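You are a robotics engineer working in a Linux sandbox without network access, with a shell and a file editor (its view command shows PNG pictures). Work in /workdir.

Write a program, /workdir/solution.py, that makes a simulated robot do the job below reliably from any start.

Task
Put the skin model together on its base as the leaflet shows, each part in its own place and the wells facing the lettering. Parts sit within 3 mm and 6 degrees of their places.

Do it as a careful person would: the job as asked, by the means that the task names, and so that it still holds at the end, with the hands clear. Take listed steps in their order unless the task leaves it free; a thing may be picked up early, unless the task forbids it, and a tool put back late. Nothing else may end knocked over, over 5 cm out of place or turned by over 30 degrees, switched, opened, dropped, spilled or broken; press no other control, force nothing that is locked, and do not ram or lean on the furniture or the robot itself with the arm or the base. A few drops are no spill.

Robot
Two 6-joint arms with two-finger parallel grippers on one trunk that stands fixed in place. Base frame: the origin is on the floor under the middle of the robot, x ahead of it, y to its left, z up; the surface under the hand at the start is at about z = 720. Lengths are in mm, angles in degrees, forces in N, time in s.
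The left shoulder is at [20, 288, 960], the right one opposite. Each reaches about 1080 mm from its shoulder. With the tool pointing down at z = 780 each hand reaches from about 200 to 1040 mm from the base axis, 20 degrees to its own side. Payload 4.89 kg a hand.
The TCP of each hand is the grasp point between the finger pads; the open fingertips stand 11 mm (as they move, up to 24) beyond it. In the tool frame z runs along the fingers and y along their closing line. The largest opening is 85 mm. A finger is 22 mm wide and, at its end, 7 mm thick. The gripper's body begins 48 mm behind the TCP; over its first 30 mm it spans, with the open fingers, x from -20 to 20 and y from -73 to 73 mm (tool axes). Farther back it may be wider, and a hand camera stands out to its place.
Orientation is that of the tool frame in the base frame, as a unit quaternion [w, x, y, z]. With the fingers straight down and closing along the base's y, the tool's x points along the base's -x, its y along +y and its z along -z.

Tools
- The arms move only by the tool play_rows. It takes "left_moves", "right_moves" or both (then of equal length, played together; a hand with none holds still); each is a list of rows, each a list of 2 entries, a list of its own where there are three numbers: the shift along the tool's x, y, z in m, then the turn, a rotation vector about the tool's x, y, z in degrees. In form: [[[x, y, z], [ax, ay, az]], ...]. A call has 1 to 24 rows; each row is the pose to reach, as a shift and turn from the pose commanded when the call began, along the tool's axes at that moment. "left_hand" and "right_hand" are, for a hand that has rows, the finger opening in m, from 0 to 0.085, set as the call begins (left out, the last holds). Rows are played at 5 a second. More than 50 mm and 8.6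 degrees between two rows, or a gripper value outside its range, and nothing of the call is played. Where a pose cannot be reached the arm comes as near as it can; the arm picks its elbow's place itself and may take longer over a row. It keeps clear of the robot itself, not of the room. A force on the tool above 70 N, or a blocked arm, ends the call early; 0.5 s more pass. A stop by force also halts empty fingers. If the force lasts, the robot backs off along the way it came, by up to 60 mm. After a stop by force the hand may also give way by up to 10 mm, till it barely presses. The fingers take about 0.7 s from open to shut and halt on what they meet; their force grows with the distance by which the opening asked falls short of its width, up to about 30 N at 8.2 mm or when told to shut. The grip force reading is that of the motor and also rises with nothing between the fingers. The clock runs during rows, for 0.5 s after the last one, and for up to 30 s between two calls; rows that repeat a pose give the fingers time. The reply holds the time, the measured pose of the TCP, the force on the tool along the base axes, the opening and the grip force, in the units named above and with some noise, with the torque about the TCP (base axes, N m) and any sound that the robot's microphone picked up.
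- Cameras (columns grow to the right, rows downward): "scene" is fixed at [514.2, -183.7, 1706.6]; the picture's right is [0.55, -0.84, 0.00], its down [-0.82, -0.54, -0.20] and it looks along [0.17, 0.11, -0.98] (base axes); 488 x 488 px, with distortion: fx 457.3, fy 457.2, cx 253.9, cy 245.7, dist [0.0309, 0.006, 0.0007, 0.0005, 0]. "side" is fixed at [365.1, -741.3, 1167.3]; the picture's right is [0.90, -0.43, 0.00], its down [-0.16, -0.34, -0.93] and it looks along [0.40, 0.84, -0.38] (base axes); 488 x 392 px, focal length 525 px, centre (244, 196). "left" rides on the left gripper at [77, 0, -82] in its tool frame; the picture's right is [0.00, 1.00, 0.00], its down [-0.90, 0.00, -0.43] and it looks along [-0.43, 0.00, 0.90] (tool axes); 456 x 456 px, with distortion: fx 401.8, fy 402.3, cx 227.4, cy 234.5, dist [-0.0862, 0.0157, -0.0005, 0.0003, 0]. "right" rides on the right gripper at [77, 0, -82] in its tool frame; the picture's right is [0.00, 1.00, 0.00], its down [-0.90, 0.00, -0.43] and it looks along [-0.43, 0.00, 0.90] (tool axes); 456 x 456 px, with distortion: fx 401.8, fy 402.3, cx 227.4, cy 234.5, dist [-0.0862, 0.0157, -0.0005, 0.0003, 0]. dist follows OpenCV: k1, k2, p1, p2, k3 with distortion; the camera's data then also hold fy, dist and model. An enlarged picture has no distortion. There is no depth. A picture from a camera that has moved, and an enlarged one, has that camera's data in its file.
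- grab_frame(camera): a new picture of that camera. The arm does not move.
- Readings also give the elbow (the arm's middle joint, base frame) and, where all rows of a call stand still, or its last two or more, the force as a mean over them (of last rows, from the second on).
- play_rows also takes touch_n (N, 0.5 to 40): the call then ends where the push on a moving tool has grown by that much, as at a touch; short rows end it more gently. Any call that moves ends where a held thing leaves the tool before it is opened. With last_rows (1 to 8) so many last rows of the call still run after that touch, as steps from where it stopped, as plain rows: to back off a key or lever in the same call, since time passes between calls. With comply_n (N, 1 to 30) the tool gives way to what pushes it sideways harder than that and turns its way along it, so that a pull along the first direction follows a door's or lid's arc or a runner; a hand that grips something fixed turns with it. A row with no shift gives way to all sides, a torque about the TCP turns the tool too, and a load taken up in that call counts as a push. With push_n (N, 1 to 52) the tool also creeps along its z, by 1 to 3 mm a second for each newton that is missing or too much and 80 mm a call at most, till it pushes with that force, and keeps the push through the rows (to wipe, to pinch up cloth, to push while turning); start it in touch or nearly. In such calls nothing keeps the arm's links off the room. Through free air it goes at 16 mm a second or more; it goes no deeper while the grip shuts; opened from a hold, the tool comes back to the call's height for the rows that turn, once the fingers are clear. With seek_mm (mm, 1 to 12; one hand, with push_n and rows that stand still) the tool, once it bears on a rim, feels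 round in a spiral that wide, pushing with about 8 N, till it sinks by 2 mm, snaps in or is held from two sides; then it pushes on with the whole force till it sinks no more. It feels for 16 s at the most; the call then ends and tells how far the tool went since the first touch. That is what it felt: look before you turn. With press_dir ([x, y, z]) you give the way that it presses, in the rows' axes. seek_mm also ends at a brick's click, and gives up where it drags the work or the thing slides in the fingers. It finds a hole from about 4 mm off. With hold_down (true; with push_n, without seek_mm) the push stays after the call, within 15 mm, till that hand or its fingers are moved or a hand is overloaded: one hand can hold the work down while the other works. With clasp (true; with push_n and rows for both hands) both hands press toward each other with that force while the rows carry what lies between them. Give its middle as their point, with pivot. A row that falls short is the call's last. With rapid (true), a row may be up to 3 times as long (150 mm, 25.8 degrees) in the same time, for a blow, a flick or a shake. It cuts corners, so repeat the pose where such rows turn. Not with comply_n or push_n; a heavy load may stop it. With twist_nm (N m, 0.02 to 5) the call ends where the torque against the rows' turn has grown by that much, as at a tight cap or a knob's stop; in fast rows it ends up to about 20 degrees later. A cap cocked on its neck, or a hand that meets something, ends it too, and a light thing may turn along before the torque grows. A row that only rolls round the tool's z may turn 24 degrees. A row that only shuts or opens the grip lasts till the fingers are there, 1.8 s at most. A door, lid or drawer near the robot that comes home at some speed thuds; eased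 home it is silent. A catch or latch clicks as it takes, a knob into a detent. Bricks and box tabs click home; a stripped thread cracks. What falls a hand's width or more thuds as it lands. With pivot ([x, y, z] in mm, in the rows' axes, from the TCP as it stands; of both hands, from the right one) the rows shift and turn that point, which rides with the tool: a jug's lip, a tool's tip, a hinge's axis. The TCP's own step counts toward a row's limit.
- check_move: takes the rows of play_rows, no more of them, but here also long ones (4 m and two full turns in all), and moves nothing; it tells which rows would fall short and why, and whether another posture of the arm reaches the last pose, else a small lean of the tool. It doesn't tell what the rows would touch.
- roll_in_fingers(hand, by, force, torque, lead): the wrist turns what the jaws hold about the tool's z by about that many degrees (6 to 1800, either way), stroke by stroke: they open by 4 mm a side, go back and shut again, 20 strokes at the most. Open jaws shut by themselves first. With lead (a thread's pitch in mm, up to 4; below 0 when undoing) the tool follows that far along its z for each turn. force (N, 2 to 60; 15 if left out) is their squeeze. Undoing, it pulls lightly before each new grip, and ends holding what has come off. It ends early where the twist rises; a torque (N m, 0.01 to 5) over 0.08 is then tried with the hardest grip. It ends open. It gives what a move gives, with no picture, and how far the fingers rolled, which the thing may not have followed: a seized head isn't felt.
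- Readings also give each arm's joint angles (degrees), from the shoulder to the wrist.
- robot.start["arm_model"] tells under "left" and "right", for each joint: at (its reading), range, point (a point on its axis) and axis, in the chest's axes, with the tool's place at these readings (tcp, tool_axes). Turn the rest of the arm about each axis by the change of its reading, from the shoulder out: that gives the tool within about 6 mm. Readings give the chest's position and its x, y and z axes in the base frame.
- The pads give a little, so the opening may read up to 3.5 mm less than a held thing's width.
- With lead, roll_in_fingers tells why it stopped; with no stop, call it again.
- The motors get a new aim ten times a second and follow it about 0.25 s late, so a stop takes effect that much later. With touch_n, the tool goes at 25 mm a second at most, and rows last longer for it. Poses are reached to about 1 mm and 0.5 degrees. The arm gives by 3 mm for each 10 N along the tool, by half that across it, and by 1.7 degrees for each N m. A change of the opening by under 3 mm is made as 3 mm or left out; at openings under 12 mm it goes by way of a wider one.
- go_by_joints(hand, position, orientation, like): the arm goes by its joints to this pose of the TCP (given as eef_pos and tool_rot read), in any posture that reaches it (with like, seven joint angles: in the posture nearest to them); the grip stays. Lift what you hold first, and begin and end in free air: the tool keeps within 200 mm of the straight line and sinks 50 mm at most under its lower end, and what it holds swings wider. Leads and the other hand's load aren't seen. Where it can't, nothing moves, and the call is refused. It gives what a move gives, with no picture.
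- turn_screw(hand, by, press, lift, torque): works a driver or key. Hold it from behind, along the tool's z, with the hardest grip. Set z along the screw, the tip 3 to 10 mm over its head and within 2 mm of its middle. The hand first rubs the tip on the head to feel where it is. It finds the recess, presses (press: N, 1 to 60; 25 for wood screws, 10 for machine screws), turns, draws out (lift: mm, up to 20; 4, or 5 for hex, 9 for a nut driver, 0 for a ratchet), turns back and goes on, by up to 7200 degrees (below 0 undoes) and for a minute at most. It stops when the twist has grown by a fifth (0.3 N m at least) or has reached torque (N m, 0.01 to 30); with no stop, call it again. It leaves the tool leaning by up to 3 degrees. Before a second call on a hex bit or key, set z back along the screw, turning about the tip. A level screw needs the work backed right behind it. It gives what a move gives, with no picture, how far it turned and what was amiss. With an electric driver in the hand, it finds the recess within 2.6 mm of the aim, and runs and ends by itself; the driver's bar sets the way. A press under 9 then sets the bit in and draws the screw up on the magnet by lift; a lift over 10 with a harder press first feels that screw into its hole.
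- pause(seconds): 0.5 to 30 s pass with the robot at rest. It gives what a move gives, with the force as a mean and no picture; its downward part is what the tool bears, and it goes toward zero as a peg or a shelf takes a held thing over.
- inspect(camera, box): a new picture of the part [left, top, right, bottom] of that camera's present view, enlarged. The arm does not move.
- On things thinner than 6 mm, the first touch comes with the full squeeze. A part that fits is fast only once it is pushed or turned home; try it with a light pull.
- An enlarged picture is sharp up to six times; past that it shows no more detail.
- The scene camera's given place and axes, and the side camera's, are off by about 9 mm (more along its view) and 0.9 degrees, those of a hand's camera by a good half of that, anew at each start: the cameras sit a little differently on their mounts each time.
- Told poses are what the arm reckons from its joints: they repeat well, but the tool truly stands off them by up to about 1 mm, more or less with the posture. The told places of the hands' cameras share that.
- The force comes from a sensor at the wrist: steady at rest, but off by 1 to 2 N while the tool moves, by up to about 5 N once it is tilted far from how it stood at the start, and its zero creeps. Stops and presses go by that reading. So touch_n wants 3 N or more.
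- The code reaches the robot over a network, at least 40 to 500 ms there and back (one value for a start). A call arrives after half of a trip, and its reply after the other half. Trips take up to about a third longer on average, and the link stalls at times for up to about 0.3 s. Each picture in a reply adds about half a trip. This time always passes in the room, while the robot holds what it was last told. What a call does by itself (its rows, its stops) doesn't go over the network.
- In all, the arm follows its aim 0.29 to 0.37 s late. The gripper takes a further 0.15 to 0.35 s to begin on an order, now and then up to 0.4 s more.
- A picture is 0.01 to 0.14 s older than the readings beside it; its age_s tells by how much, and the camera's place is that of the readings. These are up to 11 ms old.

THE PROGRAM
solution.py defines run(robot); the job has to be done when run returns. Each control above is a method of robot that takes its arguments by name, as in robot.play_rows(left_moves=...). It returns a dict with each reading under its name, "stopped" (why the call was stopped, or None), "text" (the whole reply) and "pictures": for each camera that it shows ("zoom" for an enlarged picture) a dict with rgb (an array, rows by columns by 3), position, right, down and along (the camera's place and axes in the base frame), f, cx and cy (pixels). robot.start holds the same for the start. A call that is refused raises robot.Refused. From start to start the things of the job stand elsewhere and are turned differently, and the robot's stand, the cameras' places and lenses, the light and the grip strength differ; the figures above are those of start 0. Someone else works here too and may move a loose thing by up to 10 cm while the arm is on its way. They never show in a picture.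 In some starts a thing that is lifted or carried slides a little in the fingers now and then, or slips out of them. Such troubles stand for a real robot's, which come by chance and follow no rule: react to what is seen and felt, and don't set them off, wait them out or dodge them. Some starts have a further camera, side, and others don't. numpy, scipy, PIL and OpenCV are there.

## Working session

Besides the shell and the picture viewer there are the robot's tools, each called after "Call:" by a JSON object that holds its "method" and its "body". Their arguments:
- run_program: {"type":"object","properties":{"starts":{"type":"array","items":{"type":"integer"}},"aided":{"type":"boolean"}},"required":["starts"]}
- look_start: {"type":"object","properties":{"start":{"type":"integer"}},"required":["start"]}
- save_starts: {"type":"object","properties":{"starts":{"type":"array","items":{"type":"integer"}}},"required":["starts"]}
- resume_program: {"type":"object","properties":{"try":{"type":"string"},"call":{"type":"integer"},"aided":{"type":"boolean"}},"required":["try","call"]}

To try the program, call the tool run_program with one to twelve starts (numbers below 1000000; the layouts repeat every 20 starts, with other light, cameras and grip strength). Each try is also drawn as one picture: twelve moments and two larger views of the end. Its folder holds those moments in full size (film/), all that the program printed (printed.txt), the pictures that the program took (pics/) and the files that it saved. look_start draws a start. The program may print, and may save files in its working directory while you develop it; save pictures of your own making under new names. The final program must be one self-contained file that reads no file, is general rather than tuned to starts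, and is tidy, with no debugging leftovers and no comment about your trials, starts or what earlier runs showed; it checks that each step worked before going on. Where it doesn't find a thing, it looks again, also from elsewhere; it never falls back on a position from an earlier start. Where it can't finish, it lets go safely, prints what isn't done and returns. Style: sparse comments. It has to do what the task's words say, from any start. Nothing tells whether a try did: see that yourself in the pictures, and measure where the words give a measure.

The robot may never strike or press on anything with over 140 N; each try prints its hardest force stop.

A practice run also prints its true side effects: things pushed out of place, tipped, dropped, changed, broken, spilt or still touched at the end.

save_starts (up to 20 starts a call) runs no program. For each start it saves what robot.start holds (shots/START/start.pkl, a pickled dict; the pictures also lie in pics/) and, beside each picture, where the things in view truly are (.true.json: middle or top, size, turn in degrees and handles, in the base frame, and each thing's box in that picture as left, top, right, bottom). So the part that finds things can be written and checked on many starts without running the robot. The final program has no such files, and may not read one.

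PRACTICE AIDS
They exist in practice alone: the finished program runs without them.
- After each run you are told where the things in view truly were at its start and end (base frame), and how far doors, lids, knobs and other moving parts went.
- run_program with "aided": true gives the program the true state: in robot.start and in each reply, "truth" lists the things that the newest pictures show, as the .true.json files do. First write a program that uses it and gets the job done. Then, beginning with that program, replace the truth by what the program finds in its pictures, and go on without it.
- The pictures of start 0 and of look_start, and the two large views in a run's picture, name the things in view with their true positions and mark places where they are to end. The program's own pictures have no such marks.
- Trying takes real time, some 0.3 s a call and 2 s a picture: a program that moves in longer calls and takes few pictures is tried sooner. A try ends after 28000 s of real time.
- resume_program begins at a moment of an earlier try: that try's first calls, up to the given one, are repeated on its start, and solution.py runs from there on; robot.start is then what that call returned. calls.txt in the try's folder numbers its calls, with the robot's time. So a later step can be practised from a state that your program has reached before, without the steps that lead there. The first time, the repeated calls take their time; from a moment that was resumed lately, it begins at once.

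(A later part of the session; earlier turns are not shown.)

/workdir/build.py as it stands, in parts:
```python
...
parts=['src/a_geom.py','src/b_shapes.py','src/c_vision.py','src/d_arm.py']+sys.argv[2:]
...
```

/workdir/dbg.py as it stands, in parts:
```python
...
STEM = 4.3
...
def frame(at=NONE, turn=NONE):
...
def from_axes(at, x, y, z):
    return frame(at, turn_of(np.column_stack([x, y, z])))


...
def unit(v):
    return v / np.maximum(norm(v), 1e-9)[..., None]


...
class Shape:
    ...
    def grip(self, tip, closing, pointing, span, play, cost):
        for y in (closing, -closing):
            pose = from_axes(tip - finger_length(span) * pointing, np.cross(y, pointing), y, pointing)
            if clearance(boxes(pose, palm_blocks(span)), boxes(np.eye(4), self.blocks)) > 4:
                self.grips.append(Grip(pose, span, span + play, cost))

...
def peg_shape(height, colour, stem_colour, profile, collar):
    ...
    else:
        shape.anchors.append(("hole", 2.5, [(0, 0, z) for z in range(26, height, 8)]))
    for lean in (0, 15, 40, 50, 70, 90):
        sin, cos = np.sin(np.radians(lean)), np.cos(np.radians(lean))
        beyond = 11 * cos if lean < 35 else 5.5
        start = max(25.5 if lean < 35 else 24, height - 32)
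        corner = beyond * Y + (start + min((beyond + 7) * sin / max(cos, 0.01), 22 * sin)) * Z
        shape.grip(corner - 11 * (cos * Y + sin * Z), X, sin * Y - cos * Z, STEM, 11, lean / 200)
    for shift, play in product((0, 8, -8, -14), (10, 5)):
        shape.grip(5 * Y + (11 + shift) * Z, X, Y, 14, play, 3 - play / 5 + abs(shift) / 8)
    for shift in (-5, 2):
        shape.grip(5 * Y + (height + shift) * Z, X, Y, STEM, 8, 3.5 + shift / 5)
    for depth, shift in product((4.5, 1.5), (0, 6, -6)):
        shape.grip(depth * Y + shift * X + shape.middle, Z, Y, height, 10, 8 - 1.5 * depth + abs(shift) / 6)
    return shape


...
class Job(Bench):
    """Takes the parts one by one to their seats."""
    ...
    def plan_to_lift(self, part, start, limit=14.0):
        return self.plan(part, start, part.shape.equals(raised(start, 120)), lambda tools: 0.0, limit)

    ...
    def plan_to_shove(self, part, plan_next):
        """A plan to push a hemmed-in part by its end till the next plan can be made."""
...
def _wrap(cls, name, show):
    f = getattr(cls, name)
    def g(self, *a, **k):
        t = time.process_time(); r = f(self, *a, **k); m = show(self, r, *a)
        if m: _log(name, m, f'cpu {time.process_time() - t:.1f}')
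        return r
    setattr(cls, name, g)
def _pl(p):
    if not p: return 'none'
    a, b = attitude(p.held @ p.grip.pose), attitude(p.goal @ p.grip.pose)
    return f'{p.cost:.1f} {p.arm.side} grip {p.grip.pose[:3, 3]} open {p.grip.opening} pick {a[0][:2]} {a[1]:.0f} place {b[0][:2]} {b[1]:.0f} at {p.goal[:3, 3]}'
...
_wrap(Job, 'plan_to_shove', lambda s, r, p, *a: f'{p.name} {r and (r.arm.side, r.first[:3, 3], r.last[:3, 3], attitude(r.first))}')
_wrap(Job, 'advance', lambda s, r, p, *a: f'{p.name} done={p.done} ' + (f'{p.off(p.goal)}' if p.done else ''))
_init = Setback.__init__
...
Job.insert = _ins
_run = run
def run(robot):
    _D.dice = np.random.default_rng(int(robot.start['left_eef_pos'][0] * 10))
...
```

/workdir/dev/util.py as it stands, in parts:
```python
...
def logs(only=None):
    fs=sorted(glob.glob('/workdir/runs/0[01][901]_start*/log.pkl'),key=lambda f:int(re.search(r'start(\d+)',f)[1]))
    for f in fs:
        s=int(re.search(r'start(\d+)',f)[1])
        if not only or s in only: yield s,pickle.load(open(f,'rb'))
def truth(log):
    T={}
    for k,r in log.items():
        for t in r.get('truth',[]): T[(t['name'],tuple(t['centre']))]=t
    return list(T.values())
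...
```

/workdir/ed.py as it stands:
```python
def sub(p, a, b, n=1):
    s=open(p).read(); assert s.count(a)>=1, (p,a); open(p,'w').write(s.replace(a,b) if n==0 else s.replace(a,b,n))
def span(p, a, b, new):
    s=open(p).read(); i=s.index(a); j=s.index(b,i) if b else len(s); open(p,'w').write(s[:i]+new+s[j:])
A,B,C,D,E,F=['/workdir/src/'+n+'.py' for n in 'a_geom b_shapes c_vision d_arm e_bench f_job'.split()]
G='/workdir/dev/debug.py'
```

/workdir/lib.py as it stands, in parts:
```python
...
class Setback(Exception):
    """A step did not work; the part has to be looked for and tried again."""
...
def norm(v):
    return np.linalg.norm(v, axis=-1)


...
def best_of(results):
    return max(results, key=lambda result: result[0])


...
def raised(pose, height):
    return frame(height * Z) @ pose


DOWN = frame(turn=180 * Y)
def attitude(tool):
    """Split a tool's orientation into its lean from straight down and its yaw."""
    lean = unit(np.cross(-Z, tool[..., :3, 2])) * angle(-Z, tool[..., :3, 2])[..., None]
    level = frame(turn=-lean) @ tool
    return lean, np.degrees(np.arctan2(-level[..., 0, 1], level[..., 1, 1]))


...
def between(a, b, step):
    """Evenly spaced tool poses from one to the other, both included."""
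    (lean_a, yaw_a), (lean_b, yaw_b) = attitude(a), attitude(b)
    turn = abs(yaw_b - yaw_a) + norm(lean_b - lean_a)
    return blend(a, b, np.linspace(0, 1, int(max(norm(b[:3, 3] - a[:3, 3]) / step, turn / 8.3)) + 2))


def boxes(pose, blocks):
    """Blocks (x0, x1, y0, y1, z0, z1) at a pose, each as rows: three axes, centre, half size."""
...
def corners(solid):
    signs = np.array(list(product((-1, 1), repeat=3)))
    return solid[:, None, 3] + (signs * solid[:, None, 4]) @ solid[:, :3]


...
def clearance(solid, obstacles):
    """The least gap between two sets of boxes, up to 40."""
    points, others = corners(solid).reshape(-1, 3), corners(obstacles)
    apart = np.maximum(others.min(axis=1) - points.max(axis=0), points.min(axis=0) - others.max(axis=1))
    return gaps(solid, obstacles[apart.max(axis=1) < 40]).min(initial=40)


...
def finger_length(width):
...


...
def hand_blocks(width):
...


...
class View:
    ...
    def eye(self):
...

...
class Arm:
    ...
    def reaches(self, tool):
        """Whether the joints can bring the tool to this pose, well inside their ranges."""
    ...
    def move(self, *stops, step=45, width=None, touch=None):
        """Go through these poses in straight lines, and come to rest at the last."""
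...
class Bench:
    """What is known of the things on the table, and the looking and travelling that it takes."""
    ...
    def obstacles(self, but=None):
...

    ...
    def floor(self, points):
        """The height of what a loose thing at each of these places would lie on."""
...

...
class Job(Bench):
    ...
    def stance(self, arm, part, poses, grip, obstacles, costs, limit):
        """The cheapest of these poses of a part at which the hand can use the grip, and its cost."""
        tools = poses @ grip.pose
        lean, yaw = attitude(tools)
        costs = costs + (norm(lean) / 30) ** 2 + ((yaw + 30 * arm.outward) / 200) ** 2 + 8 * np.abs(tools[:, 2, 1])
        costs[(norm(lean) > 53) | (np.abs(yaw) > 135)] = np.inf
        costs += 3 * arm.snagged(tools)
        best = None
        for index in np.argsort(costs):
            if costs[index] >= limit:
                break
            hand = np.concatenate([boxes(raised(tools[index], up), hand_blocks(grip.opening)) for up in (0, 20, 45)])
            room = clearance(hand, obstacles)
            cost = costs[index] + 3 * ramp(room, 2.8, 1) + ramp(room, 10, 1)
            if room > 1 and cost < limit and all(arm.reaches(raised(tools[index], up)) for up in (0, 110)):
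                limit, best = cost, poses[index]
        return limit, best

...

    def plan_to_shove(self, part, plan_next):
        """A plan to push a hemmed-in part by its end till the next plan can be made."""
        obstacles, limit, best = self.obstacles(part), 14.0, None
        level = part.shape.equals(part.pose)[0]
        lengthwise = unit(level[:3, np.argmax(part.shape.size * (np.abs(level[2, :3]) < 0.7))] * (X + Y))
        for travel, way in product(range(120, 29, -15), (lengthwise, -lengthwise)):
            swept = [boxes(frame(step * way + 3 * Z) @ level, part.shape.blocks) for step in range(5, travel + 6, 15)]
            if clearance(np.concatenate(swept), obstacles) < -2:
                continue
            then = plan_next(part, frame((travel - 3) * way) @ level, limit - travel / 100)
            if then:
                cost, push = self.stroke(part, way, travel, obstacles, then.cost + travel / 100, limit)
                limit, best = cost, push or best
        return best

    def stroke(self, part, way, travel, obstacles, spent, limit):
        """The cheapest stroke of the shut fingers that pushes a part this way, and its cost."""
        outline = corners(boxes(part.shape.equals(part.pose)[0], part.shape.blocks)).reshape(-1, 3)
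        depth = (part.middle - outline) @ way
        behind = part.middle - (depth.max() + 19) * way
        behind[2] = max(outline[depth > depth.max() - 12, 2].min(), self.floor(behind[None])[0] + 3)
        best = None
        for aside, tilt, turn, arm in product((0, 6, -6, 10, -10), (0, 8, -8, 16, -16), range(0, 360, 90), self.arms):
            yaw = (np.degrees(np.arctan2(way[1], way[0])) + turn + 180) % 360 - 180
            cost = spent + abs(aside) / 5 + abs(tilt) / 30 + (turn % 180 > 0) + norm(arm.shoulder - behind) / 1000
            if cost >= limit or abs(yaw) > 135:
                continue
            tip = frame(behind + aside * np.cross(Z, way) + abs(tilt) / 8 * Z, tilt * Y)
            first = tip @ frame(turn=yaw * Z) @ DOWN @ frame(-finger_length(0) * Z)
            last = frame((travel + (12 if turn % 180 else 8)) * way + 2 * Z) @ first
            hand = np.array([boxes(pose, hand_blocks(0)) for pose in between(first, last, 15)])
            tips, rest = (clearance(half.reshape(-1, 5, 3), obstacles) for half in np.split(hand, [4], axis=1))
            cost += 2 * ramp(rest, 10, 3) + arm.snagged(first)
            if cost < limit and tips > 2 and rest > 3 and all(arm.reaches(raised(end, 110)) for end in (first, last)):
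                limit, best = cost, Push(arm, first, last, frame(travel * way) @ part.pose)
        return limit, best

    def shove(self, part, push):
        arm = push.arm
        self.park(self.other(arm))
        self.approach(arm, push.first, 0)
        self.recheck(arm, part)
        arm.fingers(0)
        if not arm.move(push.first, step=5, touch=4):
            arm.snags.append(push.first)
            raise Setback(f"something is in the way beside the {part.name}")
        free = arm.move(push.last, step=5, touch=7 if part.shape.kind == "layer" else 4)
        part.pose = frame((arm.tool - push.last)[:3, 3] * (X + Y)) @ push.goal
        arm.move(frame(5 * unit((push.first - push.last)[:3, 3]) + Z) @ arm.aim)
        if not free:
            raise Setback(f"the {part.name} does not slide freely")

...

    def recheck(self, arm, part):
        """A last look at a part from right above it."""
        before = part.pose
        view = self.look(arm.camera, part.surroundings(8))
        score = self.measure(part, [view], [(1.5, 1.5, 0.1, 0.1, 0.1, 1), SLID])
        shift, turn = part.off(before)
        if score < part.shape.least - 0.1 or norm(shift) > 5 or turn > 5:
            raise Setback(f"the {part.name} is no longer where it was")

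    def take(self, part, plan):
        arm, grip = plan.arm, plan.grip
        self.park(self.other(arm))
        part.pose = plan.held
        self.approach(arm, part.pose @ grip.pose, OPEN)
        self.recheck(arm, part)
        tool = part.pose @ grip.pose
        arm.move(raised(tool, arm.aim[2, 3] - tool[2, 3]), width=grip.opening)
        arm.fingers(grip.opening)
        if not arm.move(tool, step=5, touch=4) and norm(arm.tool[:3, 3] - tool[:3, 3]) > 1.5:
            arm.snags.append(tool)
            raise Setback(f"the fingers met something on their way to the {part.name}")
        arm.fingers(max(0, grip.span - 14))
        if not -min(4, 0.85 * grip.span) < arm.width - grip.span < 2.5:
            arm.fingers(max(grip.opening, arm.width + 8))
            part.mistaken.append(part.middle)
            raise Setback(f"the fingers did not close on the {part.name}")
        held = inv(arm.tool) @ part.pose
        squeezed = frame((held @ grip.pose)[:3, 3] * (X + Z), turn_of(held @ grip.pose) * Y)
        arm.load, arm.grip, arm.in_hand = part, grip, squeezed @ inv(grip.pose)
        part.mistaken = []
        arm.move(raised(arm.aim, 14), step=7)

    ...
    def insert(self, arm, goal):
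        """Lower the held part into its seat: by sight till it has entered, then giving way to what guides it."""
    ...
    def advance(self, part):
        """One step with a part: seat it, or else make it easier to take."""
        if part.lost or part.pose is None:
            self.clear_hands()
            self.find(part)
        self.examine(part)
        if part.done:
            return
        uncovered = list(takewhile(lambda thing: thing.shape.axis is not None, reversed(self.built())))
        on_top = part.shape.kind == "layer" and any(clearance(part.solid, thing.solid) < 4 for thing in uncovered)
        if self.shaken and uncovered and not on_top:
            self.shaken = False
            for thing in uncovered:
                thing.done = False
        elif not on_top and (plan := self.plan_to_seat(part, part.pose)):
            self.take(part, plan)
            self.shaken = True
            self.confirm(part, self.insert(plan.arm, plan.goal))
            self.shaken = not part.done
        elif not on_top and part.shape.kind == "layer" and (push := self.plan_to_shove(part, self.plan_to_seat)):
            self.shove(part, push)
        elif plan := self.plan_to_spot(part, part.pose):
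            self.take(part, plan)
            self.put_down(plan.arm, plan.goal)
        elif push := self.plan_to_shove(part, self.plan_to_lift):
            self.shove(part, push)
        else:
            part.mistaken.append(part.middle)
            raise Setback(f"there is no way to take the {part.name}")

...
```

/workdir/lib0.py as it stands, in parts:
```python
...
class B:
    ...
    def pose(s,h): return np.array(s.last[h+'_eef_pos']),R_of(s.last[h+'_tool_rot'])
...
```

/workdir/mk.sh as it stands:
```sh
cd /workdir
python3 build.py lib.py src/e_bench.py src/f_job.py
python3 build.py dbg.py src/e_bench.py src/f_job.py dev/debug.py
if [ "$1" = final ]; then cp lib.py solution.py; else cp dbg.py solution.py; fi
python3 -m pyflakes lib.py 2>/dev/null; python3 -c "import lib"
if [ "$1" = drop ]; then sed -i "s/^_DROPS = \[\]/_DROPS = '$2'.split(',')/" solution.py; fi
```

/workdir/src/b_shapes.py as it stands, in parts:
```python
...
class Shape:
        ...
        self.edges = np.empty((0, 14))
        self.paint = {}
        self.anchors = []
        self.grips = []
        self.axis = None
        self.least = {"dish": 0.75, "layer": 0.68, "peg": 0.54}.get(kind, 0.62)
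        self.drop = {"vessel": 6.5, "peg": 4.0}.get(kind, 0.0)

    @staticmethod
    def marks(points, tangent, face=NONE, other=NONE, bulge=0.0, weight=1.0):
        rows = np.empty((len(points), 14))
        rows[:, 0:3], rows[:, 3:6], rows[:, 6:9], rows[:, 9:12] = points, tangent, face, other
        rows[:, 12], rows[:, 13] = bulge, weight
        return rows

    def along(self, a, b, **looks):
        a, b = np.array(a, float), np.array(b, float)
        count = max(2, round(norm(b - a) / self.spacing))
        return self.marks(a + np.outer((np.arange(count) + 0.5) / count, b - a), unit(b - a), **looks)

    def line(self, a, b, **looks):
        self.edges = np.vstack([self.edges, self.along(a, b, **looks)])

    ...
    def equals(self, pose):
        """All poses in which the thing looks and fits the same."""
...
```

```bash
cd /workdir && cat > /tmp/e.py <<'EOF'
from ed import *
span(B,'    for shift, play in product((0, 8, -8, -14)','    for depth, shift in product((4.5','''    for shift, (depth, play, cost) in product((0, 8, -8, -14), ((5, 10, 1), (5, 5, 2), (1.5, 5, 4))):
        shape.grip(depth * Y + (11 + shift) * Z, X, Y, 14, play, cost + abs(shift) / 8)
    for depth, shift in product((5, 2), (-5, 2)):
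        shape.grip(depth * Y + (height + shift) * Z, X, Y, STEM, 8, 5 - depth / 3 + shift / 5)
''')
EOF
PYTHONPATH=. python3 /tmp/e.py && sh mk.sh && cd dev && cat > t_case.py <<'EOF'
from util import *
from dbg import _pl
s,log=next(logs([0]))
class R: start=log['start']
N={'fat layer': 'fat layer', 'dermis': 'dermis layer', 'epidermis': 'epidermis layer', 'artery': 'model artery', 'vein': 'model vein', 'sweat gland': 'sweat gland', 'nerve ending': 'nerve ending'}
J=Job(R); T=truth(log)
hairs=sorted([t for t in T if t['name']=='hair follicle'],key=lambda t:t['centre'][1])
def case(k,by,at,ax):
    J.base.pose=frame((705,by,728)); J.board.pose=frame((765,by,720))
    for i,p in enumerate(J.parts):
        t=[t for t in T if t['name']==N[p.name]][0] if p.name in N else hairs[i==6]
        p.pose=frame(np.array(t['centre'])+(by+10)*Y,(t['yaw']+(90 if p.shape.kind=='layer' else 0))*Z)@frame(-p.shape.middle); p.done=False
        if i<k: p.pose=p.goal; p.done=True
    p=J.parts[k]; z=unit(np.array([*ax,0.]))
    p.pose=from_axes(np.array(at)+by*Y,np.cross(Z,z),Z,z)@frame(-p.shape.middle)
    t0=time.time(); print(p.name,at,ax,'lift',_pl(J.plan_to_lift(p,p.pose)),end=' ')
    q=J.plan_to_shove(p,J.plan_to_lift); print('shove',q and (q.first[:3,3],q.last[:3,3]),'%.1f'%(time.time()-t0))
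    return p
if __name__=='__main__':
  for c in [(4,-60,(682,210,735),(.49,.87)),(4,40,(704,-112,735),(-.92,-.39)),(4,40,(740,-50,757),(0,1)),(4,-60,(785,93,735),(.98,-.18)),
          (6,40,(670,-55,757),(0,1)),(6,40,(636,34,735),(-.21,-.98)),(6,-60,(668,-30,757),(.16,-.99)),(4,40,(678,-190,735),(-.57,-.82))]: case(*c)
EOF
python3 t_case.py
```

```text
sweat gland (682, 210, 735) (0.49, 0.87) lift 10.7 left grip [  0.  -22.2  48. ] open 12.3 pick [ 7.4 13.1] -119 place [ 0. -0.] -119 at [670.7 130.  855. ] shove None 3.6
sweat gland (704, -112, 735) (-0.92, -0.39) lift 8.9 right grip [  0.  -22.2  41. ] open 12.3 pick [13.8  5.9] 23 place [-0.  0.] 23 at [725.2 -63.  855. ] shove None 3.4
sweat gland (740, -50, 757) (0, 1) lift none shove None 6.8
sweat gland (785, 93, 735) (0.98, -0.18) lift none shove None 3.6
left hair (670, -55, 757) (0, 1) lift none shove None 8.2
left hair (636, 34, 735) (-0.21, -0.98) lift 10.6 left grip [  0.  -22.2  70. ] open 12.3 pick [ -3.1 -14.7] -102 place [-0.  0.] -102 at [643.1 107.2 855. ] shove None 4.2
left hair (668, -30, 757) (0.16, -0.99) lift none shove None 5.5
sweat gland (678, -190, 735) (-0.57, -0.82) lift 5.3 right grip [  0.  -19.3  -3. ] open 24 pick [-0.  0.] 55 place [-0.  0.] 55 at [ 691.1 -131.1  855. ] shove None 1.9
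```

```bash
cd /workdir/dev && cat > /tmp/t.py <<'EOF'
import sys; sys.path.insert(0,'/workdir/dev')
from t_case import *
for c in [(4,40,(740,-50,757),(0,1)),(4,-60,(785,93,735),(.98,-.18)),(6,40,(670,-55,757),(0,1)),(6,-60,(668,-30,757),(.16,-.99))]:
    p=case(*c); obs=J.obstacles(p); level=p.shape.equals(p.pose)[0]; L=level[:3,2]
    print([ (q.name,(q.middle-c[1]*Y).round()) for q in J.parts if not q.done and q is not p and norm(q.middle-p.middle)<150])
    for travel,way in product((120,90,60,30),(L,-L)):
        swept = [boxes(frame(step * way + 3 * Z) @ level, p.shape.blocks) for step in range(5, travel + 6, 15)]
        print('   ',travel,way,'%.1f'%clearance(np.concatenate(swept), obs),bool(J.plan_to_lift(p,frame((travel - 3) * way) @ level)),J.stroke(p,way,travel,obs,0,14)[0])
EOF
python3 /tmp/t.py
```

```text
sweat gland (740, -50, 757) (0, 1) lift none shove None 6.6
[('epidermis', array([801.,   0., 734.]))]
    120 [0. 1. 0.] -0.0 True 14
    120 [-0. -1. -0.] 0.0 True 14
    90 [0. 1. 0.] -0.0 False 14
    90 [-0. -1. -0.] 0.0 True 14
    60 [0. 1. 0.] -0.0 False 14
    60 [-0. -1. -0.] 0.0 True 14
    30 [0. 1. 0.] -0.0 False 4.519075535558622
    30 [-0. -1. -0.] 0.0 True 14
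sweat gland (785, 93, 735) (0.98, -0.18) lift none shove None 3.4
[('epidermis', array([801.,   0., 734.]))]
    120 [ 1.  -0.2  0. ] 1.8 True 14
    120 [-1.   0.2 -0. ] -4.5 True 14
    90 [ 1.  -0.2  0. ] 1.8 True 14
    90 [-1.   0.2 -0. ] -4.5 True 14
    60 [ 1.  -0.2  0. ] 1.8 True 14
    60 [-1.   0.2 -0. ] -4.5 False 14
    30 [ 1.  -0.2  0. ] 3.0 True 14
    30 [-1.   0.2 -0. ] -4.5 True 2.891330227566413
left hair (670, -55, 757) (0, 1) lift none shove None 7.8
[('epidermis', array([801.,   0., 734.]))]
    120 [0. 1. 0.] -0.0 True 14
    120 [-0. -1. -0.] -0.0 True 14
    90 [0. 1. 0.] -0.0 False 14
    90 [-0. -1. -0.] -0.0 True 14
    60 [0. 1. 0.] -0.0 True 14
    60 [-0. -1. -0.] -0.0 True 14
    30 [0. 1. 0.] -0.0 False 14
    30 [-0. -1. -0.] -0.0 True 14
left hair (668, -30, 757) (0.16, -0.99) lift none shove None 5.8
[('epidermis', array([801.,   0., 734.]))]
    120 [ 0.2 -1.   0. ] -5.5 True 14
    120 [-0.2  1.  -0. ] 2.2 True 14
    90 [ 0.2 -1.   0. ] -5.5 True 14
    90 [-0.2  1.  -0. ] 2.2 True 14
    60 [ 0.2 -1.   0. ] -5.5 True 14
    60 [-0.2  1.  -0. ] 2.2 True 14
    30 [ 0.2 -1.   0. ] -1.5 False 14
    30 [-0.2  1.  -0. ] 2.2 True 14
```

```bash
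cd /workdir/dev && cat > /tmp/t.py <<'EOF'
import sys; sys.path.insert(0,'/workdir/dev')
from t_case import *
def dbg(part,way,travel):
    self=J; obstacles=J.obstacles(part)
    outline = corners(boxes(part.shape.equals(part.pose)[0], part.shape.blocks)).reshape(-1, 3)
    depth = (part.middle - outline) @ way
    behind = part.middle - (depth.max() + 19) * way
    behind[2] = max(outline[depth > depth.max() - 12, 2].min(), self.floor(behind[None])[0] + 3)
    out=[]
    for aside, tilt, ax, turn in product((0, 6, -6, 10, -10), (0, 8, -8, 16, -16,25,-25), (0,1), range(0, 360, 90)):
            yaw = (np.degrees(np.arctan2(way[1], way[0])) + turn + 180) % 360 - 180
            if abs(yaw) > 135: continue
            tip = frame(behind + aside * np.cross(Z, way) + abs(tilt) / 8 * Z, tilt * np.eye(3)[ax])
            first = tip @ frame(turn=yaw * Z) @ DOWN @ frame(-finger_length(0) * Z)
            last = frame((travel + (12 if turn % 180 else 8)) * way + 2 * Z) @ first
            hand = np.array([boxes(pose, hand_blocks(0)) for pose in between(first, last, 15)])
            tips, rest = (clearance(half.reshape(-1, 5, 3), obstacles) for half in np.split(hand, [4], axis=1))
            out.append((round(min(tips-2,rest-3),1),round(tips,1),round(rest,1),aside,tilt,ax,round(yaw),[all(arm.reaches(raised(end, 110)) for end in (first, last)) for arm in J.arms]))
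    print(behind)
    for o in sorted(out)[::-1][:5]: print('   ',*o)
for c,s in [((4,40,(740,-50,757),(0,1)),-1),((4,-60,(785,93,735),(.98,-.18)),1),((6,40,(670,-55,757),(0,1)),-1),((6,-60,(668,-30,757),(.16,-.99)),-1)]:
    p=case(*c); dbg(p,s*p.pose[:3,2],60)
EOF
python3 /tmp/t.py
```

```text
sweat gland (740, -50, 757) (0, 1) lift none shove None 7.0
[740.   32.  754.8]
    -5.4 -3.4 16.6 10 25 1 0 [False, False]
    -6.6 -4.6 9.4 10 16 1 0 [True, True]
    -7.9 -5.9 5.0 10 25 1 90 [False, False]
    -7.9 -5.9 5.0 10 25 1 -90 [False, False]
    -8.1 -6.1 3.0 10 8 1 0 [True, True]
sweat gland (785, 93, 735) (0.98, -0.18) lift none shove None 3.6
[743.7  40.6 731. ]
    0.2 2.2 17.6 10 -25 0 -10 [True, False]
    -0.3 1.7 20.8 10 -8 0 -100 [True, True]
    -0.3 1.7 17.1 10 -8 0 80 [True, True]
    -0.4 1.6 24.6 10 -16 0 80 [True, False]
    -0.4 1.6 24.6 10 -16 0 -100 [True, False]
left hair (670, -55, 757) (0, 1) lift none shove None 7.7
[670.   38.  754.8]
    -5.4 -3.4 15.1 -10 -25 1 0 [True, True]
    -6.6 -4.6 7.9 -10 -16 1 0 [True, True]
    -7.9 -5.9 3.5 -10 -25 1 90 [True, True]
    -7.9 -5.9 3.5 -10 -25 1 -90 [True, True]
    -8.1 -6.1 1.5 -10 -8 1 0 [True, True]
left hair (668, -30, 757) (0.16, -0.99) lift none shove None 5.4
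[ 676.5 -142.3  754.8]
    -2.9 -0.9 10.8 10 -25 1 9 [True, True]
    -3.8 -1.8 3.7 10 -16 1 9 [True, True]
    -5.3 -3.3 -0.8 10 -25 1 99 [True, True]
    -5.3 -3.3 -0.8 10 -25 1 -81 [True, True]
    -5.5 -3.0 -2.5 10 -8 1 9 [True, True]
```

```bash
cd /workdir && cat > /tmp/e.py <<'EOF'
from ed import *
span(F,'    def plan_to_shove(','        best = None\n        for aside','''    def plan_to_shove(self, part, plan_next):
        """A plan to push a hemmed-in part by its end till the next plan can be made."""
        obstacles, limit, best = self.obstacles(part), 14.0, None
        level = part.shape.equals(part.pose)[0]
        outline = corners(boxes(level, part.shape.blocks)).reshape(-1, 3)
        lengthwise = unit(level[:3, np.argmax(part.shape.size * (np.abs(level[2, :3]) < 0.7))] * (X + Y))
        for travel, way in product(range(120, 29, -15), (lengthwise, -lengthwise)):
            swept = [boxes(frame(step * way + 3 * Z) @ level, part.shape.blocks) for step in range(5, travel + 6, 15)]
            if clearance(np.concatenate(swept), obstacles) < -2:
                continue
            if then := plan_next(part, frame((travel - 3) * way) @ level, limit - travel / 100):
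                depth = (part.middle - outline) @ way
                behind = part.middle - (depth.max() + 19) * way
                behind[2] = max(outline[depth > depth.max() - 12, 2].min(), self.floor(behind[None])[0] + 3)
                limit, push = self.stroke(part, behind, way, travel, then.cost + travel / 100, limit)
                best = push or best
        return best

    def plan_to_roll(self, part):
        """A plan to roll a lying round part toward its freer side, with the fingertips on top of it."""
        if part.shape.axis is None or abs(part.pose[2, :3] @ part.shape.axis) > 0.5:
            return None
        level, limit, best = part.shape.equals(part.pose)[0], 14.0, None
        across = unit(np.cross(Z, level[:3, :3] @ part.shape.axis))
        room, way = best_of((clearance(boxes(frame(10 * way + 3 * Z) @ level, part.shape.blocks), self.obstacles(part)),
                             way) for way in (across, -across))
        top = boxes(level, part.shape.blocks)[0, 3] + (part.shape.size[0] / 2 - 3) * Z
        for ahead in (0, 4, 7):
            limit, push = self.stroke(part, top + ahead * way, way, 15, ahead / 4, limit)
            best = push or best
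        return best

    def stroke(self, part, start, way, travel, spent, limit):
        """The cheapest stroke of the shut fingers that moves a part this way, and its cost."""
''')
sub(F,'        best = None\n        for aside','        obstacles, best = self.obstacles(part), None\n        for aside')
sub(F,'norm(arm.shoulder - behind) / 1000','norm(arm.shoulder - start) / 1000')
sub(F,'tip = frame(behind + aside','tip = frame(start + aside')
sub(F,'''        if not arm.move(push.first, step=5, touch=4):
            arm.snags.append(push.first)
            raise Setback(f"something is in the way beside the {part.name}")
''','''        self.feel_down(arm, push.first, 4)
''')
sub(F,'''        if not arm.move(tool, step=5, touch=4) and norm(arm.tool[:3, 3] - tool[:3, 3]) > 1.5:
            arm.snags.append(tool)
            raise Setback(f"the fingers met something on their way to the {part.name}")
''','''        self.feel_down(arm, tool, 1.5)
''')
sub(F,'    def recheck(','''    @staticmethod
    def feel_down(arm, tool, short):
        if not arm.move(tool, step=5, touch=4) and norm(arm.tool[:3, 3] - tool[:3, 3]) > short:
            arm.snags.append(tool)
            raise Setback("the fingers met something on their way down")

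    def recheck(''')
sub(F,'elif push := self.plan_to_shove(part, self.plan_to_lift):','elif push := self.plan_to_shove(part, self.plan_to_lift) or self.plan_to_roll(part):')
sub(G,"_wrap(Job, 'advance'","_wrap(Job, 'plan_to_roll', lambda s, r, p, *a: f'{p.name} {r and (r.arm.side, r.first[:3, 3], r.last[:3, 3], attitude(r.first))}')\n_wrap(Job, 'advance'")
sub('/workdir/dev/t_case.py','q=J.plan_to_shove(p,J.plan_to_lift)','q=J.plan_to_roll(p)')
sub('/workdir/dev/t_case.py','q.last[:3,3])','q.last[:3,3],attitude(q.first))')
EOF
PYTHONPATH=. python3 /tmp/e.py && sh mk.sh && cd dev && python3 t_case.py | sed 's/lift.*shove//'
```

```text
sweat gland (682, 210, 735) (0.49, 0.87)  (array([682.6, 139.3, 764.1]), array([702.6, 128. , 766.1]), (array([-0., 16.,  0.]), np.float64(-29.389011466320344))) 0.6
sweat gland (704, -112, 735) (-0.92, -0.39)  (array([723.5, -70.9, 764.1]), array([732.4, -92.1, 766.1]), (array([-0., 16.,  0.]), np.float64(-67.02727866917132))) 0.6
sweat gland (740, -50, 757) (0, 1)  (array([753.6, -22.2, 786.1]), array([776.6, -22.3, 788.1]), (array([ 0., 16., -0.]), np.float64(-0.0))) 0.8
sweat gland (785, 93, 735) (0.98, -0.18)  (array([785.5,  34.1, 764.1]), array([789.6,  56.8, 766.1]), (array([ 0., 16., -0.]), np.float64(79.59228868750996))) 0.5
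left hair (670, -55, 757) (0, 1)  (array([656.4, -38.3, 786.1]), array([633.4, -38.3, 788.1]), (array([  0., -16.,   0.]), np.float64(-0.0))) 0.9
left hair (636, 34, 735) (-0.21, -0.98)  (array([634. ,  98.2, 763. ]), array([611.5, 103. , 765. ]), (array([-0., -0.,  0.]), np.float64(-12.094757077012105))) 0.8
left hair (668, -30, 757) (0.16, -0.99)  None 1.0
sweat gland (678, -190, 735) (-0.57, -0.82)  (array([ 678.4, -139.9,  764.1]), array([ 700.6, -155.4,  766.1]), (array([  0., -16.,   0.]), np.float64(55.19598824728678))) 0.4
```

```bash
cd /workdir && cat > /tmp/e.py <<'EOF'
from ed import *
sub(F,'(part.shape.size[0] / 2 - 3) * Z','2 * Z')
sub(F,'self.feel_down(arm, push.first, 4)','self.feel_down(arm, push.first, 6)')
sub(F,'[:3, 3]) + Z) @ arm.aim)','[:3, 3]) + 4 * Z) @ arm.aim)')
sub(G,'_run = run\n','''_spot = Job.plan_to_spot
_rolled = set()
def _sp(self, part, start):
    if 'roll' in _DROPS and part.name not in _rolled and part.shape.kind == 'peg' and abs(part.pose[2, 2]) < 0.3:
        _rolled.add(part.name)
        z = unit(part.pose[:3, 2] * (X + Y)); z = z * np.sign(z[1])
        wall = boxes(from_axes(part.middle, np.cross(z, Z), z, Z), [(7, 30, -60, 60, -7, 55)])
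        self.obstacles = lambda but=None: np.concatenate([Bench.obstacles(self, but), wall])
        push = self.plan_to_roll(part); del self.obstacles
        self.shove(part, push or self.plan_to_roll(part))
        raise Setback('test roll')
    return _spot(self, part, start)
Job.plan_to_spot = _sp
_run = run
''')
EOF
PYTHONPATH=. python3 /tmp/e.py && sh mk.sh drop "roll,sweat gland,nerve ending,left hair,right hair" && cd dev && python3 t_case.py | sed 's/lift.*shove//; s/array//g; s/np.float64//'
```

```text
sweat gland (682, 210, 735) (0.49, 0.87)  (([682.6, 139.3, 762.1]), ([702.6, 128. , 764.1]), (([-0., 16.,  0.]), (-29.389011466320344))) 0.6
sweat gland (704, -112, 735) (-0.92, -0.39)  (([723.5, -70.9, 762.1]), ([732.4, -92.1, 764.1]), (([-0., 16.,  0.]), (-67.02727866917132))) 0.6
sweat gland (740, -50, 757) (0, 1)  (([753.6, -22.2, 784.1]), ([776.6, -22.3, 786.1]), (([ 0., 16., -0.]), (-0.0))) 0.8
sweat gland (785, 93, 735) (0.98, -0.18)  (([785.5,  34.1, 762.1]), ([789.6,  56.8, 764.1]), (([ 0., 16., -0.]), (79.59228868750996))) 0.5
left hair (670, -55, 757) (0, 1)  (([656.4, -38.3, 784.1]), ([633.4, -38.3, 786.1]), (([  0., -16.,   0.]), (-0.0))) 1.0
left hair (636, 34, 735) (-0.21, -0.98)  (([630.7,  98.2, 761.7]), ([608.2, 103. , 763.7]), (([-0., -8.,  0.]), (-12.094757077012106))) 0.8
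left hair (668, -30, 757) (0.16, -0.99)  None 1.1
sweat gland (678, -190, 735) (-0.57, -0.82)  (([ 675. , -144.9,  762.1]), ([ 697.1, -160.3,  764.1]), (([  0., -16.,   0.]), (55.19598824728678))) 0.5
```

Call:
{"method": "run_program", "body": {"starts": [77,79,82,84,86,88], "aided": true}}

```text
start 77: the program ran to its end; ended at 1863 s after 1051 calls; force stops 0; side effects: toner purple lead a was pushed out of place; picture: runs/021_start77/film.png
truly, at the start (base frame, mm): fat layer middle [894.0, -8.0, 741.0], turned 94.0 degrees; dermis layer middle [870.0, -190.0, 746.0], turned -90.0 degrees; epidermis layer middle [801.0, -60.0, 734.0], turned -90.0 degrees; model artery middle [750.0, 140.0, 742.0], turned -90.0 degrees; model vein middle [750.0, -260.0, 742.0], turned -90.0 degrees; hair follicle middle [660.0, 165.0, 762.0], turned -90.0 degrees; sweat gland middle [690.0, -349.0, 743.0], turned -12.0 degrees; nerve ending middle [691.0, 169.0, 748.0], turned -174.0 degrees; hair follicle middle [660.0, -285.0, 762.0], turned -90.0 degrees; yellow toner plug middle [642.0, -384.0, 726.0], turned 90.0 degrees; purple toner plug middle [642.0, -427.0, 726.0], turned 90.0 degrees; skin model base middle [705.0, -60.0, 776.0], turned -90.0 degrees; red toner plug middle [642.0, -469.0, 726.0], turned 90.0 degrees; yellow toner plug middle [702.0, -406.0, 726.0], turned 90.0 degrees; purple toner plug middle [702.0, -448.0, 726.0], turned 90.0 degrees; orange toner plug middle [642.0, -512.0, 726.0], turned 90.0 degrees
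truly, at the end (base frame, mm): fat layer middle [705.0, -60.0, 763.0], turned -90.0 degrees; dermis layer middle [706.0, -60.0, 794.0], turned -90.0 degrees; epidermis layer middle [706.0, -60.0, 818.0], turned -90.0 degrees; model artery middle [706.0, -44.0, 776.0], turned -90.0 degrees; model vein middle [705.0, -76.0, 776.0], turned -90.0 degrees; hair follicle middle [683.0, -18.0, 822.0], turned -165.0 degrees; sweat gland middle [683.0, -46.0, 811.0], turned 42.0 degrees; nerve ending middle [683.0, -74.0, 808.0], turned 50.0 degrees; hair follicle middle [683.0, -103.0, 822.0], turned -15.0 degrees; red toner plug middle [642.0, -473.0, 726.0], turned 89.0 degrees; orange toner plug middle [642.0, -512.0, 726.0], turned 90.0 degrees; blue toner plug middle [642.0, -554.0, 726.0], turned 90.0 degrees; yellow toner plug middle [642.0, -384.0, 726.0], turned 90.0 degrees; purple toner plug middle [473.0, -215.0, 726.0], turned 101.0 degrees; green toner plug middle [642.0, -597.0, 726.0], turned 90.0 degrees; purple toner plug middle [686.0, -455.0, 727.0], turned 123.0 degrees
Setback: test drop of the sweat gland.
Setback: the sweat gland does not slide freely.
Setback: test drop of the nerve ending.
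Setback: the nerve ending is not where it was seen.
Setback: the nerve ending is not where it was seen.
Setback: the nerve ending is not where it was seen.
Setback: the nerve ending is not where it was seen.
Setback: the nerve ending is not where it was seen.
Setback: the nerve ending is not where it was seen.
Setback: the nerve ending is not where it was seen.
Setback: test roll.
Setback: the nerve ending is not where it was seen.
Setback: the nerve ending is not where it was seen.
Setback: the nerve ending is not where it was seen.
Setback: the nerve ending is no longer where it was.
Setback: the epidermis is no longer where it was.
The skin model is put together.

start 79: the program ran to its end; ended at 276 s after 140 calls; force stops 0; side effects: skin dermis is still touched; picture: runs/021_start79/film.png
truly, at the start (base frame, mm): fat layer middle [873.0, 239.0, 741.0], turned 89.0 degrees; dermis layer middle [898.0, -3.0, 746.0], turned 93.0 degrees; epidermis layer middle [801.0, 40.0, 734.0], turned -90.0 degrees; model artery middle [750.0, 240.0, 742.0], turned -90.0 degrees; model vein middle [750.0, -160.0, 742.0], turned -90.0 degrees; hair follicle middle [660.0, 265.0, 762.0], turned -90.0 degrees; sweat gland middle [682.0, -81.0, 751.0], turned 71.0 degrees; nerve ending middle [647.0, 179.0, 748.0], turned 20.0 degrees; hair follicle middle [660.0, -185.0, 762.0], turned -90.0 degrees; yellow toner plug middle [642.0, -284.0, 726.0], turned 90.0 degrees; yellow toner plug middle [702.0, -306.0, 726.0], turned 90.0 degrees; purple toner plug middle [642.0, -327.0, 726.0], turned 90.0 degrees; purple toner plug middle [702.0, -348.0, 726.0], turned 90.0 degrees; red toner plug middle [642.0, -369.0, 726.0], turned 90.0 degrees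; red toner plug middle [702.0, -390.0, 726.0], turned 90.0 degrees; orange toner plug middle [642.0, -412.0, 726.0], turned 90.0 degrees
truly, at the end (base frame, mm): fat layer middle [705.0, 40.0, 763.0], turned -90.0 degrees; dermis layer middle [897.0, -3.0, 759.0], turned 93.0 degrees; epidermis layer middle [801.0, 40.0, 734.0], turned -90.0 degrees; model artery middle [705.0, 55.0, 776.0], turned -90.0 degrees; model vein middle [705.0, 23.0, 776.0], turned -90.0 degrees; hair follicle middle [660.0, 265.0, 762.0], turned -90.0 degrees; sweat gland middle [682.0, -81.0, 751.0], turned 71.0 degrees; nerve ending middle [647.0, 179.0, 748.0], turned 20.0 degrees; hair follicle middle [660.0, -185.0, 762.0], turned -90.0 degrees; skin model leaflet middle [1040.0, 40.0, 853.0], turned -90.0 degrees; parts board middle [765.0, 40.0, 731.0], turned -90.0 degrees; skin model base middle [705.0, 40.0, 776.0], turned -90.0 degrees; yellow toner lead middle [843.0, -294.0, 722.0]; green toner plug middle [642.0, -497.0, 726.0], turned 90.0 degrees; blue toner plug middle [642.0, -454.0, 726.0], turned 90.0 degrees; orange toner plug middle [642.0, -412.0, 726.0], turned 90.0 degrees
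Setback: the left arm finds no free way.
Setback: the left arm finds no free way.
Setback: the left arm finds no free way.
Setback: the left arm finds no free way.
Setback: the left arm finds no free way.
Setback: the left arm finds no free way.
Setback: the left arm finds no free way.
Setback: the left arm finds no free way.
Setback: the left arm finds no free way.
Setback: the left arm finds no free way.
Setback: the left arm finds no free way.
Setback: the left arm finds no free way.
Setback: the left arm finds no free way.
Setback: the left arm finds no free way.
Setback: the left arm finds no free way.
Setback: the left arm finds no free way.
Setback: the left arm finds no free way.
Setback: the left arm finds no free way.
Setback: the left arm finds no free way.
Setback: the left arm finds no free way.
Setback: the left arm finds no free way.
Setback: the left arm finds no free way.
Setback: the left arm finds no free way.
The hands could not be taken clear.
Not in place: dermis, sweat gland, nerve ending, left hair, right hair, epidermis.

start 82: the program ran to its end; ended at 1675 s after 850 calls; force stops 0; side effects: none; picture: runs/021_start82/film.png
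truly, at the start (base frame, mm): fat layer middle [880.0, 210.0, 741.0], turned 83.0 degrees; dermis layer middle [870.0, -90.0, 746.0], turned -90.0 degrees; epidermis layer middle [849.0, 77.0, 734.0], turned 0.0 degrees; model artery middle [750.0, 240.0, 742.0], turned -90.0 degrees; model vein middle [750.0, -160.0, 742.0], turned -90.0 degrees; hair follicle middle [660.0, 265.0, 762.0], turned -90.0 degrees; sweat gland middle [655.0, -246.0, 743.0], turned 49.0 degrees; nerve ending middle [577.0, 160.0, 740.0], turned -25.0 degrees; hair follicle middle [660.0, -185.0, 762.0], turned -90.0 degrees; red toner plug middle [642.0, -369.0, 726.0], turned 90.0 degrees; purple toner plug middle [642.0, -327.0, 726.0], turned 90.0 degrees; orange toner plug middle [642.0, -412.0, 726.0], turned 90.0 degrees; purple toner plug middle [702.0, -348.0, 726.0], turned 90.0 degrees; red toner plug middle [702.0, -390.0, 726.0], turned 90.0 degrees; yellow toner plug middle [702.0, -306.0, 726.0], turned 90.0 degrees; yellow toner plug middle [642.0, -284.0, 726.0], turned 90.0 degrees
truly, at the end (base frame, mm): fat layer middle [705.0, 40.0, 763.0], turned -90.0 degrees; dermis layer middle [705.0, 40.0, 794.0], turned -90.0 degrees; epidermis layer middle [705.0, 40.0, 818.0], turned -90.0 degrees; model artery middle [705.0, 56.0, 776.0], turned -90.0 degrees; model vein middle [706.0, 24.0, 776.0], turned -90.0 degrees; hair follicle middle [683.0, 82.0, 822.0], turned 130.0 degrees; sweat gland middle [682.0, 54.0, 811.0], turned -128.0 degrees; nerve ending middle [683.0, 26.0, 808.0], turned -75.0 degrees; hair follicle middle [683.0, -2.0, 822.0], turned -136.0 degrees; green toner plug middle [642.0, -497.0, 726.0], turned 90.0 degrees; blue toner plug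 middle [642.0, -454.0, 726.0], turned 90.0 degrees; orange toner plug middle [642.0, -412.0, 726.0], turned 90.0 degrees; red toner plug middle [642.0, -369.0, 726.0], turned 90.0 degrees; purple toner plug middle [642.0, -327.0, 726.0], turned 90.0 degrees; purple face towel middle [700.0, 476.0, 743.0], its own corners [[628.0, 554.0, 728.0], [622.0, 397.0, 739.0], [764.0, 405.0, 753.0], [716.0, 532.0, 763.0]], 29% lying open; white towel dish middle [700.0, 475.0, 740.0], turned -90.0 degrees
Setback: test drop of the sweat gland.
Setback: the sweat gland does not slide freely.
Setback: the sweat gland slipped out of the fingers.
Setback: the nerve ending slipped out of the fingers.
Setback: the left hair slipped out of the fingers.
Setback: the left hair is not where it was seen.
Setback: the left hair is not where it was seen.
Setback: the left hair is not where it was seen.
Setback: the left hair is not where it was seen.
Setback: the left hair is not where it was seen.
Setback: the left hair is not where it was seen.
Setback: the left hair is not where it was seen.
Setback: test drop of the right hair.
Setback: the right hair does not slide freely.
Setback: the right hair is no longer where it was.
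The skin model is put together.

start 84: the program ran to its end; ended at 1628 s after 722 calls; force stops 0; side effects: none; picture: runs/021_start84/film.png
truly, at the start (base frame, mm): fat layer middle [870.0, 170.0, 741.0], turned -90.0 degrees; dermis layer middle [870.0, -90.0, 746.0], turned -90.0 degrees; epidermis layer middle [801.0, 40.0, 734.0], turned -90.0 degrees; model artery middle [750.0, 240.0, 742.0], turned -90.0 degrees; model vein middle [750.0, -160.0, 742.0], turned -90.0 degrees; hair follicle middle [660.0, 265.0, 762.0], turned -90.0 degrees; sweat gland middle [692.0, -243.0, 743.0], turned 42.0 degrees; nerve ending middle [583.0, 248.0, 740.0], turned 86.0 degrees; hair follicle middle [660.0, -185.0, 762.0], turned -90.0 degrees; red toner plug middle [642.0, -369.0, 726.0], turned 90.0 degrees; skin model base middle [705.0, 40.0, 776.0], turned -90.0 degrees; orange toner plug middle [642.0, -412.0, 726.0], turned 90.0 degrees; purple toner plug middle [642.0, -327.0, 726.0], turned 90.0 degrees; purple face towel middle [700.0, 476.0, 743.0], its own corners [[628.0, 554.0, 728.0], [622.0, 397.0, 739.0], [764.0, 405.0, 753.0], [716.0, 532.0, 763.0]], 29% lying open; blue toner plug middle [642.0, -454.0, 726.0], turned 90.0 degrees; yellow toner plug middle [642.0, -284.0, 726.0], turned 90.0 degrees
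truly, at the end (base frame, mm): fat layer middle [705.0, 40.0, 763.0], turned -90.0 degrees; dermis layer middle [705.0, 40.0, 794.0], turned -90.0 degrees; epidermis layer middle [705.0, 40.0, 818.0], turned -90.0 degrees; model artery middle [705.0, 56.0, 776.0], turned -90.0 degrees; model vein middle [704.0, 24.0, 776.0], turned -90.0 degrees; hair follicle middle [683.0, -1.0, 822.0], turned 71.0 degrees; sweat gland middle [682.0, 55.0, 811.0], turned 101.0 degrees; nerve ending middle [683.0, 26.0, 808.0], turned -23.0 degrees; hair follicle middle [682.0, 82.0, 822.0], turned -42.0 degrees; green toner plug middle [642.0, -497.0, 726.0], turned 90.0 degrees; blue toner plug middle [642.0, -454.0, 726.0], turned 90.0 degrees; orange toner plug middle [642.0, -412.0, 726.0], turned 90.0 degrees; red toner plug middle [642.0, -369.0, 726.0], turned 90.0 degrees; purple toner plug middle [642.0, -327.0, 726.0], turned 90.0 degrees; purple face towel middle [700.0, 476.0, 743.0], its own corners [[628.0, 554.0, 728.0], [622.0, 397.0, 739.0], [764.0, 405.0, 753.0], [716.0, 532.0, 763.0]], 29% lying open; white towel dish middle [700.0, 475.0, 740.0], turned -90.0 degrees
Setback: the fat layer slipped out of the fingers.
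Setback: test drop of the sweat gland.
Setback: the sweat gland does not slide freely.
Setback: test drop of the nerve ending.
Setback: the left hair slipped out of the fingers.
Setback: test roll.
Setback: test drop of the right hair.
Setback: the right hair does not slide freely.
Setback: the right hair slipped out of the fingers.
Setback: the right hair slipped out of the fingers.
The skin model is put together.

start 86: the program ran to its end; ended at 960 s after 421 calls; force stops 0; side effects: none; picture: runs/021_start86/film.png
truly, at the start (base frame, mm): fat layer middle [887.0, 190.0, 741.0], turned 89.0 degrees; dermis layer middle [887.0, -22.0, 746.0], turned -94.0 degrees; epidermis layer middle [801.0, 40.0, 734.0], turned -90.0 degrees; model artery middle [750.0, 240.0, 742.0], turned -90.0 degrees; model vein middle [750.0, -160.0, 742.0], turned -90.0 degrees; hair follicle middle [660.0, 265.0, 762.0], turned -90.0 degrees; sweat gland middle [660.0, -135.0, 751.0], turned -90.0 degrees; nerve ending middle [583.0, 285.0, 740.0], turned -47.0 degrees; hair follicle middle [660.0, -185.0, 762.0], turned -90.0 degrees; red toner plug middle [702.0, -390.0, 726.0], turned 90.0 degrees; orange toner plug middle [702.0, -433.0, 726.0], turned 90.0 degrees; orange toner plug middle [642.0, -412.0, 726.0], turned 90.0 degrees; purple toner plug middle [702.0, -348.0, 726.0], turned 90.0 degrees; red toner plug middle [642.0, -369.0, 726.0], turned 90.0 degrees; blue toner plug middle [642.0, -454.0, 726.0], turned 90.0 degrees; blue toner plug middle [702.0, -476.0, 726.0], turned 90.0 degrees
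truly, at the end (base frame, mm): fat layer middle [705.0, 40.0, 763.0], turned -90.0 degrees; dermis layer middle [705.0, 40.0, 794.0], turned -90.0 degrees; epidermis layer middle [705.0, 40.0, 818.0], turned -90.0 degrees; model artery middle [705.0, 56.0, 776.0], turned -90.0 degrees; model vein middle [705.0, 24.0, 776.0], turned -90.0 degrees; hair follicle middle [682.0, -2.0, 822.0], turned -178.0 degrees; sweat gland middle [683.0, 55.0, 811.0], turned -45.0 degrees; nerve ending middle [683.0, 27.0, 808.0], turned -93.0 degrees; hair follicle middle [683.0, 83.0, 822.0], turned -12.0 degrees; green toner plug middle [642.0, -497.0, 726.0], turned 90.0 degrees; blue toner plug middle [642.0, -454.0, 726.0], turned 90.0 degrees; orange toner plug middle [642.0, -412.0, 726.0], turned 90.0 degrees; red toner plug middle [642.0, -369.0, 726.0], turned 90.0 degrees; purple toner plug middle [642.0, -327.0, 726.0], turned 90.0 degrees; purple face towel middle [700.0, 476.0, 743.0], its own corners [[628.0, 554.0, 728.0], [622.0, 397.0, 739.0], [764.0, 405.0, 753.0], [716.0, 532.0, 763.0]], 29% lying open; white towel dish middle [700.0, 475.0, 740.0], turned -90.0 degrees
Setback: the dermis slipped out of the fingers.
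Setback: test drop of the left hair.
Setback: test drop of the right hair.
The skin model is put together.

start 88: the program ran to its end; ended at 1139 s after 555 calls; force stops 0; side effects: none; picture: runs/021_start88/film.png
truly, at the start (base frame, mm): fat layer middle [870.0, 170.0, 741.0], turned -90.0 degrees; dermis layer middle [898.0, -138.0, 746.0], turned 93.0 degrees; epidermis layer middle [801.0, 40.0, 734.0], turned -90.0 degrees; model artery middle [750.0, 240.0, 742.0], turned -90.0 degrees; model vein middle [750.0, -160.0, 742.0], turned -90.0 degrees; hair follicle middle [660.0, 265.0, 762.0], turned -90.0 degrees; sweat gland middle [690.0, -249.0, 743.0], turned 161.0 degrees; nerve ending middle [587.0, 367.0, 740.0], turned 22.0 degrees; hair follicle middle [660.0, -185.0, 762.0], turned -90.0 degrees; purple toner plug middle [642.0, -327.0, 726.0], turned 90.0 degrees; red toner plug middle [642.0, -369.0, 726.0], turned 90.0 degrees; yellow toner plug middle [642.0, -284.0, 726.0], turned 90.0 degrees; orange toner plug middle [642.0, -412.0, 726.0], turned 90.0 degrees; purple toner plug middle [702.0, -348.0, 726.0], turned 90.0 degrees; yellow toner plug middle [702.0, -306.0, 726.0], turned 90.0 degrees; blue toner plug middle [642.0, -454.0, 726.0], turned 90.0 degrees
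truly, at the end (base frame, mm): fat layer middle [705.0, 40.0, 763.0], turned -90.0 degrees; dermis layer middle [705.0, 40.0, 794.0], turned -90.0 degrees; epidermis layer middle [705.0, 40.0, 818.0], turned -90.0 degrees; model artery middle [706.0, 56.0, 776.0], turned -90.0 degrees; model vein middle [706.0, 24.0, 776.0], turned -90.0 degrees; hair follicle middle [683.0, -3.0, 822.0], turned -136.0 degrees; sweat gland middle [683.0, 53.0, 811.0], turned -101.0 degrees; nerve ending middle [683.0, 26.0, 808.0], turned 86.0 degrees; hair follicle middle [683.0, 82.0, 822.0], turned -12.0 degrees; green toner plug middle [642.0, -497.0, 726.0], turned 90.0 degrees; blue toner plug middle [642.0, -454.0, 726.0], turned 90.0 degrees; orange toner plug middle [642.0, -412.0, 726.0], turned 90.0 degrees; red toner plug middle [642.0, -369.0, 726.0], turned 90.0 degrees; purple toner plug middle [642.0, -327.0, 726.0], turned 90.0 degrees; purple face towel middle [700.0, 476.0, 743.0], its own corners [[628.0, 554.0, 728.0], [622.0, 397.0, 739.0], [764.0, 405.0, 753.0], [716.0, 532.0, 763.0]], 29% lying open; white towel dish middle [700.0, 475.0, 740.0], turned -90.0 degrees
Setback: test drop of the sweat gland.
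Setback: test roll.
Setback: test drop of the nerve ending.
Setback: test roll.
Setback: test drop of the left hair.
Setback: test drop of the right hair.
The skin model is put together.
```

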